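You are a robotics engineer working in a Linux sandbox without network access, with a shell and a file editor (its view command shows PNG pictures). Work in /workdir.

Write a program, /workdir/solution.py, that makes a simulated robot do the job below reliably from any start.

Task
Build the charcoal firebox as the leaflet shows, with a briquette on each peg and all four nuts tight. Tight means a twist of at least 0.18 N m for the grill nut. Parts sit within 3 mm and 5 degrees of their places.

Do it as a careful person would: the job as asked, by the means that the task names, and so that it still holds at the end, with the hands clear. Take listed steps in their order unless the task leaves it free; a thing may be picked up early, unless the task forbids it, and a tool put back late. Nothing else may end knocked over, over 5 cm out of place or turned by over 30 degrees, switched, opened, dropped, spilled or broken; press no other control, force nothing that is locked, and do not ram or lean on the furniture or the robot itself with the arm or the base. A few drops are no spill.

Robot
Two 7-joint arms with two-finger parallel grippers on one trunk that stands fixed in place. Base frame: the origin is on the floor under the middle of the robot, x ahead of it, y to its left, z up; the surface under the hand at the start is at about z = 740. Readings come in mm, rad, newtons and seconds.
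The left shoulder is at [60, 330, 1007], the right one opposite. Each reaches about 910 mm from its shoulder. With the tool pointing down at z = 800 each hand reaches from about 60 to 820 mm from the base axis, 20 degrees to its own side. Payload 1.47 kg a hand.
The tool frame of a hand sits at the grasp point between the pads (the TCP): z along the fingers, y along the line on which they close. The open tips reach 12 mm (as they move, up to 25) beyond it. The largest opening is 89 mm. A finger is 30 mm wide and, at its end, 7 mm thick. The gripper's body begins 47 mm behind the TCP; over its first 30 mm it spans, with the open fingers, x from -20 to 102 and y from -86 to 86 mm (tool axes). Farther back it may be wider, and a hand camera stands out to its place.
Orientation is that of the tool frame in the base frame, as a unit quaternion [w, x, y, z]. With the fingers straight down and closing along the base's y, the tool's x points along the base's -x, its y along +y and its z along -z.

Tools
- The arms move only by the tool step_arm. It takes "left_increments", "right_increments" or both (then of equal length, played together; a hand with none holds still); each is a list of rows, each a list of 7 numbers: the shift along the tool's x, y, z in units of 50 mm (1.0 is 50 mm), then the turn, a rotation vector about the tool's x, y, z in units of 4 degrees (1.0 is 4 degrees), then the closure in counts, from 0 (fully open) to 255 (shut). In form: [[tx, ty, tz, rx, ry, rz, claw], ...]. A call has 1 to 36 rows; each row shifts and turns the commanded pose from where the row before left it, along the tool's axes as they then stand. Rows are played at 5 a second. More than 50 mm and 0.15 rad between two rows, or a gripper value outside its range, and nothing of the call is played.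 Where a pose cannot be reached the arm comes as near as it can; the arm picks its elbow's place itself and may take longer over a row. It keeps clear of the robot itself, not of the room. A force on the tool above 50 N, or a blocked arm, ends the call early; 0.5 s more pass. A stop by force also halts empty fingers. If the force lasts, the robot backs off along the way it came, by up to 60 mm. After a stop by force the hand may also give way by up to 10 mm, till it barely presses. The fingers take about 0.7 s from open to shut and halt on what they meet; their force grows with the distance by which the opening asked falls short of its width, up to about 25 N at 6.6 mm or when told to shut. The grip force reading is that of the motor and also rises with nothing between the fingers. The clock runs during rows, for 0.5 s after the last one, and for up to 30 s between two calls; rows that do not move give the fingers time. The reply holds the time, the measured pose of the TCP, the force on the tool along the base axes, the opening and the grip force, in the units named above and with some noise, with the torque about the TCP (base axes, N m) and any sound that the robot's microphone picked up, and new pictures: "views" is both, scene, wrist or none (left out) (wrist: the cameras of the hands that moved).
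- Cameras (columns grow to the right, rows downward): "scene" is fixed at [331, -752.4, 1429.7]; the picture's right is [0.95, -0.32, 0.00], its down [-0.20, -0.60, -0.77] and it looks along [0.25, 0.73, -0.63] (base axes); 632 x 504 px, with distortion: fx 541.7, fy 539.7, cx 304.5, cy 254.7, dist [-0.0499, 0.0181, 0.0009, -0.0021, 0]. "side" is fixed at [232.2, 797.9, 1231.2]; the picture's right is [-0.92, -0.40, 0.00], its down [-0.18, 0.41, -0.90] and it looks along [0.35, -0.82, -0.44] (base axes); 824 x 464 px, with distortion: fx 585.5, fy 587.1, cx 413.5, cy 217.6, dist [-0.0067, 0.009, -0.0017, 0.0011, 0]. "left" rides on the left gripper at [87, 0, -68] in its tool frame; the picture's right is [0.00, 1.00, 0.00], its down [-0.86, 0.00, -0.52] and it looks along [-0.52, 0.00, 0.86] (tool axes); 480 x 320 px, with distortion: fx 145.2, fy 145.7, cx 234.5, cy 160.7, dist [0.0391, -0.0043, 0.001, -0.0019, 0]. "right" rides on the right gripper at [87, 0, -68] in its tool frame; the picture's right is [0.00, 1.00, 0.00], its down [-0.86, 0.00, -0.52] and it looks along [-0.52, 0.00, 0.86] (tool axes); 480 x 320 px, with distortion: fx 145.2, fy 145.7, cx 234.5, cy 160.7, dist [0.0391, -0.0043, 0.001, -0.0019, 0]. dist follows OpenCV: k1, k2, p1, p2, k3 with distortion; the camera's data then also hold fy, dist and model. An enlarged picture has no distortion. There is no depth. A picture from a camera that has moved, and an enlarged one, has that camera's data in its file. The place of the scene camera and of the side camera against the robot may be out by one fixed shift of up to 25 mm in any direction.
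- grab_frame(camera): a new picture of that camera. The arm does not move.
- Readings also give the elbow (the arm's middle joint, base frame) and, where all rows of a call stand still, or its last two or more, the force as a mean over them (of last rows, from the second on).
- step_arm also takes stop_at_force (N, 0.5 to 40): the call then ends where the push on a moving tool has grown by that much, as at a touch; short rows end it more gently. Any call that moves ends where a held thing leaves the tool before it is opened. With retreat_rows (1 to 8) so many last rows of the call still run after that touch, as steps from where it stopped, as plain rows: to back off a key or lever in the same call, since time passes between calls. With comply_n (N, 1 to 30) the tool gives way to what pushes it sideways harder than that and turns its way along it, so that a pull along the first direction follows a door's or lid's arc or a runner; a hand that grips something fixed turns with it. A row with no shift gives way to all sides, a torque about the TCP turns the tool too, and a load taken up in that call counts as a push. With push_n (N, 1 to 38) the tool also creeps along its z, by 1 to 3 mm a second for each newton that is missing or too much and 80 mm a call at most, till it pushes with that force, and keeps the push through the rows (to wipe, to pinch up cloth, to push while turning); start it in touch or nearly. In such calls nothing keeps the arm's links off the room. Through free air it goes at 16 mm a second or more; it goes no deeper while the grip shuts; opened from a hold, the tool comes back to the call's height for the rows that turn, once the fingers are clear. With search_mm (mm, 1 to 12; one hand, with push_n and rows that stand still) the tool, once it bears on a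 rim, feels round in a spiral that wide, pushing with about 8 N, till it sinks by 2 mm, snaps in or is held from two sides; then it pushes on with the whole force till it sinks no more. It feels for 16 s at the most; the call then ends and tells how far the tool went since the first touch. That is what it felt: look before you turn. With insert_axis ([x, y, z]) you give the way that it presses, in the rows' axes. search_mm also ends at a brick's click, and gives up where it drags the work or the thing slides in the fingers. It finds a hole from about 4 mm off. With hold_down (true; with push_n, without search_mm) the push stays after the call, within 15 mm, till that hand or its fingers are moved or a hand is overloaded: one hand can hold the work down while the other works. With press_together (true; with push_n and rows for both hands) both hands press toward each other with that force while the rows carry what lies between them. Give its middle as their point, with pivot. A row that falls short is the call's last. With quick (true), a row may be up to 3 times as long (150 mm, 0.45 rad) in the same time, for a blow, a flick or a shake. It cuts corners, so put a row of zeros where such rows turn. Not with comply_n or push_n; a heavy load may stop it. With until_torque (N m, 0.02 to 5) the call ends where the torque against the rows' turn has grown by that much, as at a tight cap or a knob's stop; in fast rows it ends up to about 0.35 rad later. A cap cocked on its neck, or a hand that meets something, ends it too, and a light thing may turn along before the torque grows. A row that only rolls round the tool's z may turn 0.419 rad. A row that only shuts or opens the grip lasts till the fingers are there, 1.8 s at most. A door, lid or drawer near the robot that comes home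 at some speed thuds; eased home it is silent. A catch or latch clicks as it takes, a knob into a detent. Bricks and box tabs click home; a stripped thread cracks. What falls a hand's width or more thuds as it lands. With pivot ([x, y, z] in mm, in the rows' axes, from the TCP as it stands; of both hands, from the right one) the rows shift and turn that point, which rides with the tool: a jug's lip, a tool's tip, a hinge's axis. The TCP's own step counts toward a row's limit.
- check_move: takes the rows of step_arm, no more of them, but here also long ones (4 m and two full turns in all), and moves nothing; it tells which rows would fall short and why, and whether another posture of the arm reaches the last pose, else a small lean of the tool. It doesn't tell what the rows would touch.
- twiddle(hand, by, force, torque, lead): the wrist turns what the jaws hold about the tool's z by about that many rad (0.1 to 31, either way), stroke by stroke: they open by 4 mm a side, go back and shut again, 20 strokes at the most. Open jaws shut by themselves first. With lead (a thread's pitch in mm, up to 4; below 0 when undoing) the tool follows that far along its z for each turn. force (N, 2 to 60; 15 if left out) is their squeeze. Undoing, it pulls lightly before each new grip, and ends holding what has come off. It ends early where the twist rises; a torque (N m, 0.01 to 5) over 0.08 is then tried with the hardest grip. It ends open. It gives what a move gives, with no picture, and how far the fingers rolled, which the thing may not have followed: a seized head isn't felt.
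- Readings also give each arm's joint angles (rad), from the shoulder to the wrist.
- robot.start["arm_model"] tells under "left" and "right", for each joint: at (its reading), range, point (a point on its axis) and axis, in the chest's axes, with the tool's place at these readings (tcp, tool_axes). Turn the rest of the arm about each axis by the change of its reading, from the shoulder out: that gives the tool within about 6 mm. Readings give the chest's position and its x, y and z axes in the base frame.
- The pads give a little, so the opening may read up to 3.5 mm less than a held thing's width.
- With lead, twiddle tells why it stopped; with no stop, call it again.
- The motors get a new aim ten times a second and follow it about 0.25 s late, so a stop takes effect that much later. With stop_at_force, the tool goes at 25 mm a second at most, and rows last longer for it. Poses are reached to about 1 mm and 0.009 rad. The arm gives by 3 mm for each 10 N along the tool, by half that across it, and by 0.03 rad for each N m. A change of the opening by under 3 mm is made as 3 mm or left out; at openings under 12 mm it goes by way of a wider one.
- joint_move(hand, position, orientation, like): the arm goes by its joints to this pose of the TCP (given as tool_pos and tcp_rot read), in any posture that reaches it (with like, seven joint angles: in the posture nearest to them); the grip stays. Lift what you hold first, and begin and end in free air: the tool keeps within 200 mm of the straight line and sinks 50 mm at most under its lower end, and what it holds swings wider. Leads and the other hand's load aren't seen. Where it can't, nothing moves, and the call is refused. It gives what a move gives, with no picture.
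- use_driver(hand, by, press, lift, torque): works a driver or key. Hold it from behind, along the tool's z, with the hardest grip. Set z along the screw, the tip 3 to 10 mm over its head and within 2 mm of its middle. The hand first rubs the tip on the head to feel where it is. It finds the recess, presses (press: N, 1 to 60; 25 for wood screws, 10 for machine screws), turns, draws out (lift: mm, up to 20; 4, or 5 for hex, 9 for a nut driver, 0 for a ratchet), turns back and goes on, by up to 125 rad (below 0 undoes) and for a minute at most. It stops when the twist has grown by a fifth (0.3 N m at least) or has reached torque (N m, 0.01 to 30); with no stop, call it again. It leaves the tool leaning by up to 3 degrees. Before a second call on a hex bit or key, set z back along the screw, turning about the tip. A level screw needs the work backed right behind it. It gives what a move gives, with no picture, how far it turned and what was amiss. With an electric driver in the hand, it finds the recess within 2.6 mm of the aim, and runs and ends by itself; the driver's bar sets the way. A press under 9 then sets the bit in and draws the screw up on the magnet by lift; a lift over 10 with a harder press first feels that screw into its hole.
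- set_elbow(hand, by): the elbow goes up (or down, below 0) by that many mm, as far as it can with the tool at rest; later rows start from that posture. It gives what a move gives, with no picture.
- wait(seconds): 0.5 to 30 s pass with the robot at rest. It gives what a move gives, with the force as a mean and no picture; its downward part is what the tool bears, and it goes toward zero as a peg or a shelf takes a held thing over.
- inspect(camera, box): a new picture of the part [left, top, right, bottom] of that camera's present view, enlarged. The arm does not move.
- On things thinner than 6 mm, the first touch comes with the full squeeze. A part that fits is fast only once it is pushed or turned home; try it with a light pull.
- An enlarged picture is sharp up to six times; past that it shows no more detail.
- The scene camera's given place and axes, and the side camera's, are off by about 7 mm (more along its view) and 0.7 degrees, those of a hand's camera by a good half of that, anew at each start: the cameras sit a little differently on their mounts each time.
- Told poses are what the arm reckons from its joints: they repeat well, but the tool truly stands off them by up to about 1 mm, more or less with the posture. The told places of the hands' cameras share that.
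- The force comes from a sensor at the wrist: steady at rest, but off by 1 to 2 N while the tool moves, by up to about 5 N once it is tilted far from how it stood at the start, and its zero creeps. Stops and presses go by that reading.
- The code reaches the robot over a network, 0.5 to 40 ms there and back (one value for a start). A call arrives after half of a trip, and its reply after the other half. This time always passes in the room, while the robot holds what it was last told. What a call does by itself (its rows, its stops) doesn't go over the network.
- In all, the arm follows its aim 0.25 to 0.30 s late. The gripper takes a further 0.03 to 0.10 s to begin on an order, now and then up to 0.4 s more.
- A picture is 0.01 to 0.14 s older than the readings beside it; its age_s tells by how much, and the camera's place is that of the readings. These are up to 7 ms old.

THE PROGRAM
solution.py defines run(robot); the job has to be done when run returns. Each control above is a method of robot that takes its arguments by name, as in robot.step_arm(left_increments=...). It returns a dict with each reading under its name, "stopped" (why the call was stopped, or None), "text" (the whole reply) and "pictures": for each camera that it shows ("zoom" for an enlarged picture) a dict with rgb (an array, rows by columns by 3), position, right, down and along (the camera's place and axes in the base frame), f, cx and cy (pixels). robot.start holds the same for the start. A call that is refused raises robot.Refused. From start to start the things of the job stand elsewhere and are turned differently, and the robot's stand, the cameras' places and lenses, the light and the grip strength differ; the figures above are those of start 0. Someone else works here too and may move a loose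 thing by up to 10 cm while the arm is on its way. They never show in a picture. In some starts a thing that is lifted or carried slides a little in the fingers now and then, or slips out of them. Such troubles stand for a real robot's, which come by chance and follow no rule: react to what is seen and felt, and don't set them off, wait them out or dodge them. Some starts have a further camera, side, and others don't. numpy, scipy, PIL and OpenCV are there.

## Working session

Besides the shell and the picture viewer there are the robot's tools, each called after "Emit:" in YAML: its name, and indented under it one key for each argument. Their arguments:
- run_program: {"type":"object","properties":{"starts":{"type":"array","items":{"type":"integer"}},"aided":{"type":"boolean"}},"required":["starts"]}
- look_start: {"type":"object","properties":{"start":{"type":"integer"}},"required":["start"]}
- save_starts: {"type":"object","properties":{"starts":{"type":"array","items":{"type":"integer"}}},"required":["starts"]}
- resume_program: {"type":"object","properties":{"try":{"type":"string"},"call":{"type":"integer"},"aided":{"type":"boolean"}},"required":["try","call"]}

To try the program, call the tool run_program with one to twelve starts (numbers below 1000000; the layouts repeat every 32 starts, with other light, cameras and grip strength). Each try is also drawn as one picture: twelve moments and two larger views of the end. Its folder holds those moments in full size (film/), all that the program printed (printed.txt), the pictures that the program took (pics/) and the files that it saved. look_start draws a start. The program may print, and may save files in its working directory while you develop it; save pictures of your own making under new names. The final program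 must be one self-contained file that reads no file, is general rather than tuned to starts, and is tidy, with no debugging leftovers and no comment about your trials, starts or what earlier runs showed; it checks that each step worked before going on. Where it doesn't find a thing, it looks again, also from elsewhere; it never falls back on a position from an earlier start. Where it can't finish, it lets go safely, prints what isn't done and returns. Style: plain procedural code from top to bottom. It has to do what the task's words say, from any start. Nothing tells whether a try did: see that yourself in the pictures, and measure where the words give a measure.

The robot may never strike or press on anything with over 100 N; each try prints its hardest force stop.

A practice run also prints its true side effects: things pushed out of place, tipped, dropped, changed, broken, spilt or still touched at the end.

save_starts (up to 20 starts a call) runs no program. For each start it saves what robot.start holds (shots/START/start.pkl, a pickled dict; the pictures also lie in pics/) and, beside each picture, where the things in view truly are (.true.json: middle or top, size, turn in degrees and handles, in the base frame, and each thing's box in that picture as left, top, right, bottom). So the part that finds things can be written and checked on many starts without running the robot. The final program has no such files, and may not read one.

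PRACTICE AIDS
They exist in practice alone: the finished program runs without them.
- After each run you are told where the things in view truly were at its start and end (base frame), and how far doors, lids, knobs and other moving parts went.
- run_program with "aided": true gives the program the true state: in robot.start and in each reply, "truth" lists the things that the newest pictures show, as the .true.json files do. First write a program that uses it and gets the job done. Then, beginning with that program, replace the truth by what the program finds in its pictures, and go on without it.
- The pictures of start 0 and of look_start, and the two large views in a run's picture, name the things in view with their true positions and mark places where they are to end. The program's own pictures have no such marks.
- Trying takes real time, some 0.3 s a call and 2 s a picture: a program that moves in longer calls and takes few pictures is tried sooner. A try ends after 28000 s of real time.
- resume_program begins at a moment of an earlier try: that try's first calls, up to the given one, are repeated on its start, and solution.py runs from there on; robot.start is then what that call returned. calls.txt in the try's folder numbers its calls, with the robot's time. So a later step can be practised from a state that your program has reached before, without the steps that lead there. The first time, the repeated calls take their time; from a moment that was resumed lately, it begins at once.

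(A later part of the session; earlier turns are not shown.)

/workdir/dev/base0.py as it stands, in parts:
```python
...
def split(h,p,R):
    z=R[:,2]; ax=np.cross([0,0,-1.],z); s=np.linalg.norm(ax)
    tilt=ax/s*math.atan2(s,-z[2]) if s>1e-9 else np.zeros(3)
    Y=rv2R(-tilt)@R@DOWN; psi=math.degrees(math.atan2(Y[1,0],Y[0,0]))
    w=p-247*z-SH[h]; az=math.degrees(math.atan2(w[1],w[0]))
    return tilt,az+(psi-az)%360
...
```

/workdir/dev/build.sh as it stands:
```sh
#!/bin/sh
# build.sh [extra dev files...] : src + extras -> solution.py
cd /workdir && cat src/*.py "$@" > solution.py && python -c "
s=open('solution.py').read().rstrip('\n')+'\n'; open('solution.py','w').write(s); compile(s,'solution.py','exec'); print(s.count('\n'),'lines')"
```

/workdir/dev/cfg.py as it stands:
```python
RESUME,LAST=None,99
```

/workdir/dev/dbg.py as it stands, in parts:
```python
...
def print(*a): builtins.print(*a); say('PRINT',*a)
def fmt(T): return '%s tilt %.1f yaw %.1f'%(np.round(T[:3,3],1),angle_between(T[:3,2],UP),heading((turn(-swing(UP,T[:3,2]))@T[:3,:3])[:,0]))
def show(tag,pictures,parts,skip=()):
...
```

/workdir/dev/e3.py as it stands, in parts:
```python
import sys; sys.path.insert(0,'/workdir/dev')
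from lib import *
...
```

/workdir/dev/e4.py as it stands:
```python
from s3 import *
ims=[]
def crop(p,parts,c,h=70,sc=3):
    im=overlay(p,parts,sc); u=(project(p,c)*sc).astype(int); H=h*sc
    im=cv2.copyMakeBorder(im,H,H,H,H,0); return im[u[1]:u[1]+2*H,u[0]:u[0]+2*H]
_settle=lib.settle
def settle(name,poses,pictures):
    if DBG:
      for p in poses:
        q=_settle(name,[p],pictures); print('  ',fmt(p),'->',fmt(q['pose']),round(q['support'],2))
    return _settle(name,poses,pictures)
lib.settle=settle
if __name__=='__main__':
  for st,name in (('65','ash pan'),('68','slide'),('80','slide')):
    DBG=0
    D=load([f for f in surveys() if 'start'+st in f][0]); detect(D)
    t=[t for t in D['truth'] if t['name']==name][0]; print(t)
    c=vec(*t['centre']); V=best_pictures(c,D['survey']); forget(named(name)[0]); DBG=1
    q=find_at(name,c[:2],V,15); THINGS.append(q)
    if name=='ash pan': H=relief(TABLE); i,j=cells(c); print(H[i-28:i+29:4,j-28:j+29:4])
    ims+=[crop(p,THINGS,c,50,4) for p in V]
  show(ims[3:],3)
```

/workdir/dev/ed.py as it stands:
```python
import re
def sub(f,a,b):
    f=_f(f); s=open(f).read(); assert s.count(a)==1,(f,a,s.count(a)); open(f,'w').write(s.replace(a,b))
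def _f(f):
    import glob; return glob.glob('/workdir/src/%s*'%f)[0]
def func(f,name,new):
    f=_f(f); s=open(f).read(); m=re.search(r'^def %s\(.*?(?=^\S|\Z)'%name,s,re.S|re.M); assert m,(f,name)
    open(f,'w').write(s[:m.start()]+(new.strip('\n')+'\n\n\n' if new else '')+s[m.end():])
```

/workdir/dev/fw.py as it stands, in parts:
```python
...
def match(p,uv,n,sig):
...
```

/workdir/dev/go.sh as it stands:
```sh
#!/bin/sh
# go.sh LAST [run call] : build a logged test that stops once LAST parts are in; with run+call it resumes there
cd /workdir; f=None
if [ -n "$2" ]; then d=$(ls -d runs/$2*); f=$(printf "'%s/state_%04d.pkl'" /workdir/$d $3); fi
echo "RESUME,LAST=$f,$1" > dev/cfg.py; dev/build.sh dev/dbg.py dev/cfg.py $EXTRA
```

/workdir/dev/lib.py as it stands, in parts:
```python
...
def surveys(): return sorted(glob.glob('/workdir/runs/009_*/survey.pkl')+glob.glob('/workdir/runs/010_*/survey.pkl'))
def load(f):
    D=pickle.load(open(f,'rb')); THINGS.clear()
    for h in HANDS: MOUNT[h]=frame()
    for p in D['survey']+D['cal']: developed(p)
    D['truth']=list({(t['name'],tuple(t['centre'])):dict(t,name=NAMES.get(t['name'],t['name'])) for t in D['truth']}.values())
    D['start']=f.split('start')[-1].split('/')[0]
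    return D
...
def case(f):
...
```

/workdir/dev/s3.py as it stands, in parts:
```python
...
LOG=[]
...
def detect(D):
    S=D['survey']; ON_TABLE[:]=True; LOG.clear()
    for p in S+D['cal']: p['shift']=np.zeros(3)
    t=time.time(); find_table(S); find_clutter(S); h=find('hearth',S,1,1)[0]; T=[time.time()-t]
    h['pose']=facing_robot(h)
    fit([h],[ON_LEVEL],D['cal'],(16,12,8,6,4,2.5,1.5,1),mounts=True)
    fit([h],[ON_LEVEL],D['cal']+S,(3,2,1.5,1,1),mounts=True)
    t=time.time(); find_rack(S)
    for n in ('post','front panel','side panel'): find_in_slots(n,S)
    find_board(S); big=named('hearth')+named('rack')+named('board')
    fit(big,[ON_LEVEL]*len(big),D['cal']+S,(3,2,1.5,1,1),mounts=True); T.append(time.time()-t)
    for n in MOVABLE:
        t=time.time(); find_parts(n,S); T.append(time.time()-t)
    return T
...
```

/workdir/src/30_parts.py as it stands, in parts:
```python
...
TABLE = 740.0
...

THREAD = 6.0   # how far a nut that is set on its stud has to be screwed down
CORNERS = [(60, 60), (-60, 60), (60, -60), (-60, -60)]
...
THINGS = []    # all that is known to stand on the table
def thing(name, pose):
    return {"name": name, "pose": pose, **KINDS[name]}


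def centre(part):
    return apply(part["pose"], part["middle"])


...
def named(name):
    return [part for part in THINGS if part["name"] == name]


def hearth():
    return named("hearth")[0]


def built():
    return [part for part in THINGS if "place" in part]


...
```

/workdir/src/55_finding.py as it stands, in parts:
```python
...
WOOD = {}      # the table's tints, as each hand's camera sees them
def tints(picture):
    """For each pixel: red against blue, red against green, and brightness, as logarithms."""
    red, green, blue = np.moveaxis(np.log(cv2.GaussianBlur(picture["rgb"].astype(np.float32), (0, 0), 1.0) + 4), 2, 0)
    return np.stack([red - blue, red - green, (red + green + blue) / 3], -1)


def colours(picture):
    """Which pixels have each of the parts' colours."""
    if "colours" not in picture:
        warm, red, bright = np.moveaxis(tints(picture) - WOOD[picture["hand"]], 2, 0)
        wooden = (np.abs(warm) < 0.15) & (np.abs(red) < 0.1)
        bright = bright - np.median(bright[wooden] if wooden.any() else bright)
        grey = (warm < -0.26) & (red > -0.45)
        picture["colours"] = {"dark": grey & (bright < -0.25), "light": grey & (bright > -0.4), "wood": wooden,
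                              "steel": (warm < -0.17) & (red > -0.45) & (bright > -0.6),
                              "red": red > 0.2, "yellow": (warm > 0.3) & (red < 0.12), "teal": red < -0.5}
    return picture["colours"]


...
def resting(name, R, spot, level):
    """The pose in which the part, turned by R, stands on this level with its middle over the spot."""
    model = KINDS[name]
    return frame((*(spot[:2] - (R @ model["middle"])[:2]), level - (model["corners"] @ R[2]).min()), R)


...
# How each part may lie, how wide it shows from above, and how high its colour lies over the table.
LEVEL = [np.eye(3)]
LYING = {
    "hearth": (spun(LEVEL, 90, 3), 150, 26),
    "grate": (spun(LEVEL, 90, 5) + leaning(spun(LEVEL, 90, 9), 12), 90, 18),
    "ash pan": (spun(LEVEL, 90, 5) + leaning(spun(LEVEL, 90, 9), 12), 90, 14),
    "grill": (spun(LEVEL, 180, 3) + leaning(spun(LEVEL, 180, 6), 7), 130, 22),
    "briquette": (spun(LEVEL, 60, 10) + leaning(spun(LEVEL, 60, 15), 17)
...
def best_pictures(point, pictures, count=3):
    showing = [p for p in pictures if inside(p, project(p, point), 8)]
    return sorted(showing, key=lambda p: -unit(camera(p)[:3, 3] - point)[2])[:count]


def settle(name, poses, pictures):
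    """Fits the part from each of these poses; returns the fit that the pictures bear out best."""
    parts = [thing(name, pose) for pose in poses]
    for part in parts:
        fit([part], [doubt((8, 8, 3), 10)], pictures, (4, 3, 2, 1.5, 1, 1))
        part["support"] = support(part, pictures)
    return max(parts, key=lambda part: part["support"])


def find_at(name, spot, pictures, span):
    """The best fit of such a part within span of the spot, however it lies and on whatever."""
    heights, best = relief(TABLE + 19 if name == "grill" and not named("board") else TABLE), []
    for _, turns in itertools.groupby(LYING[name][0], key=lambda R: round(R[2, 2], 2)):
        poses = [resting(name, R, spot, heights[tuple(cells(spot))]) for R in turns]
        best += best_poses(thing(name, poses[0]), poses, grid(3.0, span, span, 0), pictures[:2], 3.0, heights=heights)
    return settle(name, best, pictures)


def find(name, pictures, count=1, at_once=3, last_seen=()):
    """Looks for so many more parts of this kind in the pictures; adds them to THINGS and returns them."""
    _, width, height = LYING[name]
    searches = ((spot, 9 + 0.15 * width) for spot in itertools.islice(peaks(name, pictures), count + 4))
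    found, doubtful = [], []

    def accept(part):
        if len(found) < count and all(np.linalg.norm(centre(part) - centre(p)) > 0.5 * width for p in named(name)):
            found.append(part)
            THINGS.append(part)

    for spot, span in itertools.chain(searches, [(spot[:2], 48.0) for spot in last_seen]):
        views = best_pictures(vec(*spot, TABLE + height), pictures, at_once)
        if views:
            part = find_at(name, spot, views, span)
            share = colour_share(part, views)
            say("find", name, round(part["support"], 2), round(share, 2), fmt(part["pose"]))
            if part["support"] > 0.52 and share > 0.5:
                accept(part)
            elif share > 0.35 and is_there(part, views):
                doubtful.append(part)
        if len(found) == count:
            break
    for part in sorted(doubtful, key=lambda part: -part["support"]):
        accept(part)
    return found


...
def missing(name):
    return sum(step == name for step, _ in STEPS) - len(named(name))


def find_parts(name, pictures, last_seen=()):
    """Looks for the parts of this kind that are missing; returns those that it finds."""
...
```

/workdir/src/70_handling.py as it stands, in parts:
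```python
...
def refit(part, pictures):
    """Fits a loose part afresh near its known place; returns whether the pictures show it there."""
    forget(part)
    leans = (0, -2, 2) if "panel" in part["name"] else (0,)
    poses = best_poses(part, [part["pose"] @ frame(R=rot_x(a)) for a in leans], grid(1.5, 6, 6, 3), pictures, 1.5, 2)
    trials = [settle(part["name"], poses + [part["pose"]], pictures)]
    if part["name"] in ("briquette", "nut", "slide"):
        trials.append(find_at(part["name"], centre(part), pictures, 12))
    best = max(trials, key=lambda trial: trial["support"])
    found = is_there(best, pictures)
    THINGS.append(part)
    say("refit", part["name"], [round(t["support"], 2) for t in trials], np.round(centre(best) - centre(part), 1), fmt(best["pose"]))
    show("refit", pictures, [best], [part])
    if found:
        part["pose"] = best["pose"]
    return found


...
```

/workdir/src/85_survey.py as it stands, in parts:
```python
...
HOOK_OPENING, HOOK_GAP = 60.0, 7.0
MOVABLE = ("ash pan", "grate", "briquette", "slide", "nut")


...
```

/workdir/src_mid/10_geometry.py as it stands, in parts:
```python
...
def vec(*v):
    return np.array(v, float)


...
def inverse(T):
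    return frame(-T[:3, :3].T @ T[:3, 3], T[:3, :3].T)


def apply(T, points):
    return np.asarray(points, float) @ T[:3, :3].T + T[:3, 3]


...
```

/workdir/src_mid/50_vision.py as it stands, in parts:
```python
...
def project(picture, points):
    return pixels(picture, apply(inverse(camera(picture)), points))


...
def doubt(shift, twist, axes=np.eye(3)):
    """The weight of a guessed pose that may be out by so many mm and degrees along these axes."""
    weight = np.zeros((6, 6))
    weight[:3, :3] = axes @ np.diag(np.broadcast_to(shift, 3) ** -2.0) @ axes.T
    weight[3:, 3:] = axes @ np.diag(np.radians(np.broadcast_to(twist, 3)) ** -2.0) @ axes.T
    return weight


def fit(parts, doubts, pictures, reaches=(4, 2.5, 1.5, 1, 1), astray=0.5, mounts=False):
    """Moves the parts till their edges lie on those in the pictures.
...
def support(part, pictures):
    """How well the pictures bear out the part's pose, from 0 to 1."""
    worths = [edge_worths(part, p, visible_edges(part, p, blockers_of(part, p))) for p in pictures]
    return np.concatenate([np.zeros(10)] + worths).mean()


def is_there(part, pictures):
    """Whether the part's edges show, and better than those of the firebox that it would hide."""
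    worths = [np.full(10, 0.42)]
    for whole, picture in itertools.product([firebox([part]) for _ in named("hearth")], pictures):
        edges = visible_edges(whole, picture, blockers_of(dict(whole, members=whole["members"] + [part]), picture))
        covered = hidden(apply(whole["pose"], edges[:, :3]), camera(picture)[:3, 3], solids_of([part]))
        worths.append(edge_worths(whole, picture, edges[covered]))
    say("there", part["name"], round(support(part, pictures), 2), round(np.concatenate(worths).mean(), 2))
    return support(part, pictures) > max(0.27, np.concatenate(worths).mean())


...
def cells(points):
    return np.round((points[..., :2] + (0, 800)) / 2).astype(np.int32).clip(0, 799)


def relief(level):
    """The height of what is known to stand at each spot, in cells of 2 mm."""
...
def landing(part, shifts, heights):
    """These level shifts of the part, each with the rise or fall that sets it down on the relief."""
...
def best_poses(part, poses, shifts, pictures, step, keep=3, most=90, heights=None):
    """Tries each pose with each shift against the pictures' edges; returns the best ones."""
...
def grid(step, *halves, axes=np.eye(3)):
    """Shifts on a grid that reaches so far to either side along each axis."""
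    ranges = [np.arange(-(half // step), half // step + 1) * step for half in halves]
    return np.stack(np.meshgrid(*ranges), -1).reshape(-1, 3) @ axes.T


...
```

View /workdir/pics/a.png

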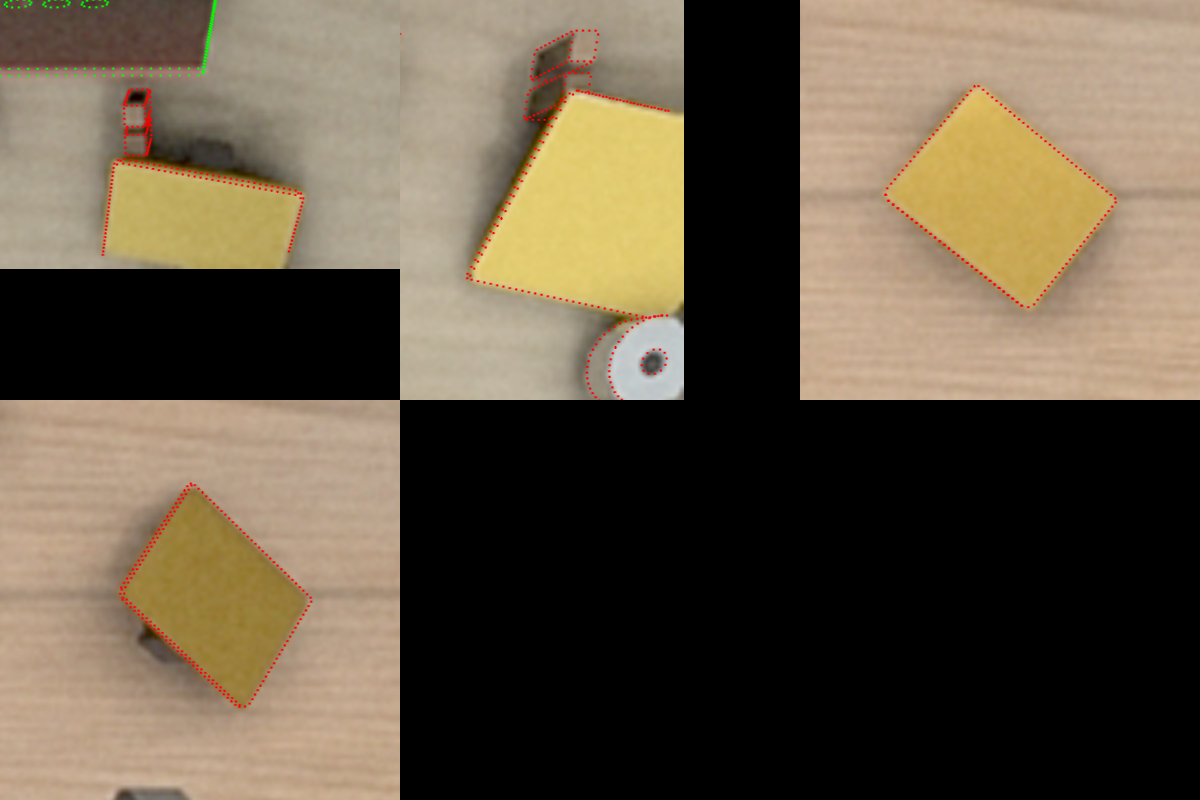

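```bash
cd /workdir && cat > /tmp/e.py <<'EOF'
import sys; sys.path.insert(0,'/workdir/dev')
from ed import *
func('55','settle','''
def settle(name, poses, pictures):
    """Fits the part from each of these poses, both free to tilt and not; returns all those fits."""
    parts = []
    for pose, weight in itertools.product(poses, (doubt((8, 8, 3), 10), doubt((8, 8, 0.3), (0.1, 0.1, 10)))):
        parts.append(thing(name, pose))
        fit(parts[-1:], [weight], pictures, (4, 3, 2, 1.5, 1, 1))
        parts[-1]["support"] = support(parts[-1], pictures)
    return parts
''')
func('55','find_at','''
def find_at(name, spot, pictures, span):
    """The best fit of such a part within span of the spot, however it lies and on whatever."""
    heights, best = relief(TABLE + 19 if name == "grill" and not named("board") else TABLE), []
    for _, turns in itertools.groupby(LYING[name][0], key=lambda R: round(R[2, 2], 2)):
        poses = [resting(name, R, spot, heights[tuple(cells(spot))]) for R in turns]
        best += best_poses(thing(name, poses[0]), poses, grid(3.0, span, span, 0), pictures[:2], 3.0, 2, heights=heights)
    return max(settle(name, best, pictures), key=lambda part: part["support"]
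               - 0.012 * min(12.0, abs(landing(part, np.zeros((1, 3)), heights)[0, 2]))
               + 0.03 * (abs(part["pose"][2, 2] - best[0][2, 2]) < 0.001))
''')
sub('70','''    trials = [settle(part["name"], poses + [part["pose"]], pictures)]
    if part["name"] in ("briquette", "nut", "slide"):
''','''    trials = settle(part["name"], poses + [part["pose"]], pictures)
    if part["name"] in MOVABLE:
''')
sub('85','''MOVABLE = ("ash pan", "grate", "briquette", "slide", "nut")
''','')
sub('55','''LEVEL = [np.eye(3)]
''','''LEVEL = [np.eye(3)]
''')
sub('30','''THREAD = 6.0 ''','''MOVABLE = ("ash pan", "grate", "briquette", "slide", "nut")   # the parts that may lie anywhere
THREAD = 6.0 ''')
EOF
python /tmp/e.py; cd dev; timeout 570 python s3.py | grep -v "hearth \[\|panel/post"
```

```text
64 [0.5 3.3 0.5 0.5 1.2 1.  1.4] [] nuts [(746, 0), (754, 0), (746, 0), (754, 2)]
65 [1.3 3.6 2.6 2.3 1.2 1.  1.4] ['MISSING grate'] nuts [(748, 11), (747, 0), (747, 0), (755, 0)]
68 [0.4 3.3 0.5 0.5 1.1 1.2 1.6] [] nuts [(747, 0), (746, 0), (746, 0), (754, 0)]
71 [1.3 3.4 3.1 0.5 1.  1.4 2. ] [] nuts [(746, 1), (754, 0), (747, 2), (747, 2)]
73 [0.4 3.7 0.7 0.5 1.1 1.4 1.6] [] nuts [(746, 1), (746, 0), (746, 0), (752, 90)]
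75 [0.4 3.6 0.6 0.5 1.4 1.1 1. ] [] nuts [(746, 0), (746, 0), (754, 0), (747, 15)]
77 [1.2 3.5 0.6 0.6 1.6 1.6 1.4] [] nuts [(747, 0), (746, 0), (747, 0), (747, 0)]
78 [0.4 3.4 0.5 0.4 1.  0.1 1.8] [] nuts [(747, 0), (747, 0), (747, 1), (746, 0)]
80 [1.3 3.5 0.6 0.6 1.1 0.9 1.8] [] nuts [(747, 0), (746, 0), (754, 0), (746, 1)]
85 [0.4 3.7 0.7 2.9 1.5 1.4 1.4] [] nuts [(747, 2), (747, 0), (747, 0), (747, 0)]
86 [1.3 3.4 0.6 0.7 1.3 0.5 1.7] [] nuts [(746, 0), (749, 21), (755, 1), (749, 16)]
91 [0.4 3.4 0.5 0.4 0.9 1.3 1.6] ['ash pan err 3.3 tilt 0/0'] nuts [(746, 0), (748, 15), (747, 0), (755, 2)]
```

```bash
cd /workdir/dev && cat > e5.py <<'EOF'
from s3 import *
R={}
for f in surveys()+sorted(glob.glob('/workdir/runs/030_*/case_0012_find_table.pkl')):
    if 'case' in f:
        S=case(f)[0]; g=glob.glob(f.replace('case_0012_find_table','state_002?'))[0]; case(g); THINGS[:]=[t for t in THINGS if t['name'] not in MOVABLE]; LOG.clear()
        for n in MOVABLE: find_parts(n,S)
    else: detect(load(f))
    print(f.split('/')[3],{n:missing(n) for n in MOVABLE if missing(n)})
    for l in LOG:
        m=re.match(r'find (\D+) (\d\.\d+) (\d\.\d+)',l)
        if m: R.setdefault(m[1],[]).append((float(m[2]),float(m[3])))
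for n,v in R.items(): print(n,' '.join('%.2f/%.1f'%x for x in sorted(v) if x[0]<.6))
EOF
timeout 570 python e5.py
```

```text
009_start64 {}
009_start65 {'grate': 1}
010_start68 {}
010_start71 {}
010_start73 {}
010_start75 {}
010_start77 {}
010_start78 {}
010_start80 {}
010_start85 {}
010_start86 {}
010_start91 {}
030_start100 {}
030_start101 {}
030_start102 {}
030_start103 {}
030_start96 {}
030_start97 {}
030_start98 {}
030_start99 {'slide': 1}
hearth 0.16/0.5 0.19/0.1 0.19/0.3 0.20/0.1 0.21/0.2 0.21/0.3 0.21/0.5 0.22/0.2 0.22/0.2 0.22/0.3 0.22/0.5 0.22/0.5 0.22/0.6 0.22/0.6 0.24/0.5 0.25/0.8 0.27/0.2 0.27/0.3 0.27/0.4 0.29/0.3 0.45/1.0 0.46/1.0 0.49/1.0 0.50/1.0 0.50/1.0 0.54/1.0 0.55/1.0 0.55/1.0
grill 0.18/0.1 0.18/0.1 0.18/0.1 0.20/0.0 0.21/0.0 0.21/0.1 0.21/0.1 0.23/0.0 0.23/0.1 0.24/0.1 0.24/0.2 0.25/0.0
ash pan 0.16/0.4 0.17/0.5 0.18/0.5 0.19/0.3 0.21/0.5 0.22/0.5 0.24/0.4 0.24/0.5 0.49/0.7 0.50/0.9 0.53/0.8 0.54/0.7 0.57/0.7 0.57/0.8 0.57/0.9 0.59/0.8
grate 0.20/0.4 0.21/0.1 0.22/0.0 0.22/0.6 0.23/0.0 0.24/0.1 0.24/0.2 0.25/0.3 0.26/0.9 0.27/0.1 0.28/0.3 0.30/0.0 0.42/1.0 0.46/1.0 0.51/1.0 0.54/1.0 0.55/1.0 0.55/1.0 0.56/1.0 0.56/1.0 0.57/1.0
briquette 0.36/0.0 0.38/0.1 0.42/0.9 0.49/0.4 0.51/1.0 0.54/1.0 0.56/1.0 0.56/1.0 0.57/1.0 0.58/1.0 0.58/1.0 0.59/1.0 0.59/1.0
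slide 0.28/0.2 0.33/0.0
nut 0.34/1.0 0.42/1.0 0.46/1.0 0.46/1.0 0.58/0.9 0.59/0.9
```

```bash
cd /workdir && cat > /tmp/e.py <<'EOF'
import sys; sys.path.insert(0,'/workdir/dev')
from ed import *
sub('50','def is_there(part, pictures):','def is_there(part, pictures, least=0.42):')
sub('50','np.full(10, 0.42)','np.full(10, least)')
sub('55','elif share > 0.35 and is_there(part, views):','elif share > 0.35 and is_there(part, views, 0.47 - 0.12 * share):')
EOF
python /tmp/e.py; cd dev; cat > e6.py <<'EOF'
from e4 import *
import e4; e4.DBG=0
f='/workdir/runs/030_start99/case_0012_find_table.pkl'
S=case(f)[0]; g=glob.glob(f.replace('case_0012_find_table','state_002?'))[0]; case(g); old=named('slide'); print([fmt(o['pose']) for o in old]); THINGS[:]=[t for t in THINGS if t['name'] not in MOVABLE]; LOG.clear()
for n in MOVABLE: find_parts(n,S)
print('\n'.join(l for l in LOG if 'slide' in l))
c=centre(old[0]); show([crop(p,THINGS,c,50,4) for p in best_pictures(c,S)],3)
EOF
python e6.py
```

```text
['[522.4 342.8 770.2] tilt 115.0 yaw 114.5']
near slide 0.25 [576.8 406.5 747.8] tilt 2.0 yaw -90.1
near slide 0.25 [576.8 406.6 747.9] tilt 2.0 yaw 89.9
find slide 0.69 0.29 [563.5 362.  748.6] tilt 65.0 yaw -64.4
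find slide 0.69 0.3 [563.4 362.1 748.6] tilt 65.0 yaw -64.6
find slide 0.28 0.17 [560.2 353.1 760.4] tilt 65.0 yaw 94.2
find slide 0.68 0.12 [563.6 361.9 748.6] tilt 65.0 yaw -64.6
find slide 0.33 0.03 [516.9 359.1 748.5] tilt 65.0 yaw -1.0
```

View /workdir/pics/a.png

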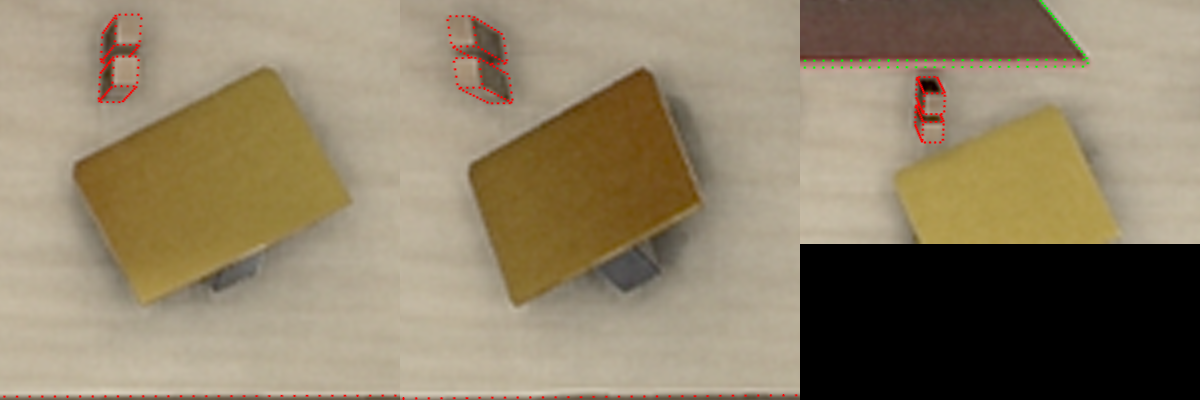

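```bash
cd /workdir/dev; cat > e6.py <<'EOF'
from s3 import *
for f in sorted(glob.glob('/workdir/runs/030_*/case_0012_find_table.pkl')):
    S=case(f)[0]; g=glob.glob(f.replace('case_0012_find_table','state_002?'))[0]; case(g); out=[]
    for n in ('slide','front panel'):
      for o in named(n):
        c=apply(o['pose'],vec(15,0,25 if n=='slide' else 70))
        for p in best_pictures(c,S):
            u=np.round(project(p,c)).astype(int); out.append('%s %.2f/%.2f'%(n[0],*(tints(p)-WOOD[p['hand']])[u[1],u[0],:2]))
    print(f.split('/')[3],WOOD['left'],' '.join(out))
EOF
python e6.py
```

```text
030_start100 [0.41 0.19 4.56] s 0.85/0.03 s 0.83/0.05 s 0.81/0.06 f 0.34/0.34 f 0.31/0.27
030_start101 [0.44 0.22 4.72] s 0.87/0.06 f 0.39/0.36 f 0.32/0.35
030_start102 [0.42 0.2  4.58] s 1.06/0.11 f 0.33/0.31 f 0.26/0.25
030_start103 [0.37 0.17 4.52] s 0.85/0.03 s 0.97/0.08 s 0.84/0.03 f 0.19/0.22 f 0.21/0.21
030_start96 [0.35 0.17 4.7 ] s 0.91/0.08 s 0.80/0.03 f 0.27/0.28 f 0.28/0.24
030_start97 [0.33 0.13 4.74] s 0.88/0.09 s 0.93/0.10 f 0.31/0.34 f 0.23/0.29
030_start98 [0.37 0.17 4.74] s 0.88/0.05 s 0.74/-0.02 s 0.86/0.05 f 0.70/0.64 f 0.66/0.66
030_start99 [0.33 0.13 4.62] s 1.18/0.20 s 1.31/0.25 f 0.36/0.33 f 0.30/0.32
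```

```bash
cd /workdir && cat > /tmp/e.py <<'EOF'
import sys; sys.path.insert(0,'/workdir/dev')
from ed import *
sub('55','''"red": red > 0.2, "yellow": (warm > 0.3) & (red < 0.12), "teal": red < -0.5}''','''"red": (red > 0.17) & (red > 0.55 * warm), "teal": red < -0.5,
                              "yellow": (warm > 0.35) & (red < 0.35 * warm)}''')
EOF
python /tmp/e.py; cd dev; timeout 570 python e5.py | grep -v "{}"; cat > e7.py <<'EOF'
from s3 import *
for f in sorted(glob.glob('/workdir/runs/030_*/case_*_around.pkl')+glob.glob('/workdir/runs/030_*/case_*_everywhere.pkl')):
    S,name=case(f)[:2]; LOG.clear(); t=time.time(); r=find_parts(name,S)
    print(f.split('/')[3][4:],f.split('/')[4][5:-4],name,'built',len(built()),'%.0fs'%(time.time()-t),[(fmt(inverse(hearth()['pose'])@p['pose']),round(p['support'],2)) for p in r])
EOF
timeout 400 python e7.py
```

```text
hearth 0.16/0.5 0.19/0.1 0.19/0.3 0.20/0.1 0.21/0.2 0.21/0.3 0.21/0.5 0.22/0.2 0.22/0.2 0.22/0.3 0.22/0.5 0.22/0.5 0.22/0.6 0.22/0.6 0.24/0.5 0.25/0.8 0.27/0.2 0.27/0.3 0.27/0.4 0.29/0.3 0.45/1.0 0.46/1.0 0.49/1.0 0.50/1.0 0.50/1.0 0.54/1.0 0.55/1.0 0.55/1.0
grill 0.18/0.1 0.18/0.1 0.18/0.1 0.20/0.0 0.21/0.0 0.21/0.1 0.21/0.1 0.23/0.0 0.23/0.1 0.24/0.1 0.24/0.2 0.25/0.0
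ash pan 0.16/0.4 0.17/0.5 0.18/0.5 0.19/0.3 0.21/0.5 0.22/0.5 0.24/0.4 0.24/0.5 0.49/0.7 0.50/0.9 0.53/0.8 0.54/0.7 0.57/0.7 0.57/0.8 0.57/0.9 0.59/0.8
grate 0.20/0.4 0.21/0.1 0.22/0.0 0.22/0.6 0.23/0.0 0.24/0.1 0.24/0.2 0.25/0.3 0.26/0.9 0.27/0.1 0.28/0.3 0.30/0.0 0.42/1.0 0.46/1.0 0.51/1.0 0.54/1.0 0.55/1.0 0.55/1.0 0.56/1.0 0.56/1.0 0.57/1.0
briquette 0.36/0.0 0.38/0.1 0.42/0.9 0.49/0.4 0.51/1.0 0.54/1.0 0.56/1.0 0.56/1.0 0.57/1.0 0.58/1.0 0.58/1.0 0.59/1.0 0.59/1.0
slide 
nut 0.34/1.0 0.42/1.0 0.46/1.0 0.46/1.0 0.58/0.9 0.59/0.9
start100 0095_around ash pan built 0 0s [('[-0.2  1.1 26.5] tilt 0.6 yaw 0.3', np.float64(0.66))]
start100 0107_everywhere ash pan built 0 0s [('[ 0.2  0.4 25.7] tilt 1.1 yaw 0.1', np.float64(0.59))]
start100 0119_everywhere ash pan built 0 0s [('[-0.3 -0.2 25.7] tilt 3.8 yaw 0.2', np.float64(0.65))]
start101 0125_around grate built 1 1s [('[285.  -83.6   7.2] tilt 0.1 yaw 86.0', np.float64(0.52))]
start101 0515_around nut built 14 1s [('[-343.5  -32.6    8.4] tilt 0.3 yaw 87.1', np.float64(0.72))]
start102 0071_around nut built 0 1s [('[ -98.2 -130.6   -0.5] tilt 0.1 yaw 80.5', np.float64(0.75))]
start103 0046_around nut built 0 1s [('[ -60.6 -154.4   -0.5] tilt 0.1 yaw 79.0', np.float64(0.7))]
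start96 0133_around grate built 1 1s [('[302.8 -72.6   8.3] tilt 0.2 yaw 178.1', np.float64(0.61))]
start96 0227_around briquette built 3 0s [('[-26.1  26.3  45.2] tilt 0.4 yaw -0.2', np.float64(0.59))]
start98 0068_around nut built 0 1s [('[ -73.3 -194.4   -0.1] tilt 0.0 yaw 86.3', np.float64(0.69))]
start98 0088_around nut built 0 1s [('[ -73.6 -194.6   -0.1] tilt 1.5 yaw 87.2', np.float64(0.73))]
start98 0109_around nut built 0 1s [('[ -31.4 -257.4    0.2] tilt 1.9 yaw 87.9', np.float64(0.71))]
start99 0172_around briquette built 2 1s [('[239.2 -96.1   7.2] tilt 0.0 yaw 116.5', np.float64(0.64))]
```

```bash
cd /workdir && dev/go.sh 99
```

```text
2172 lines
```

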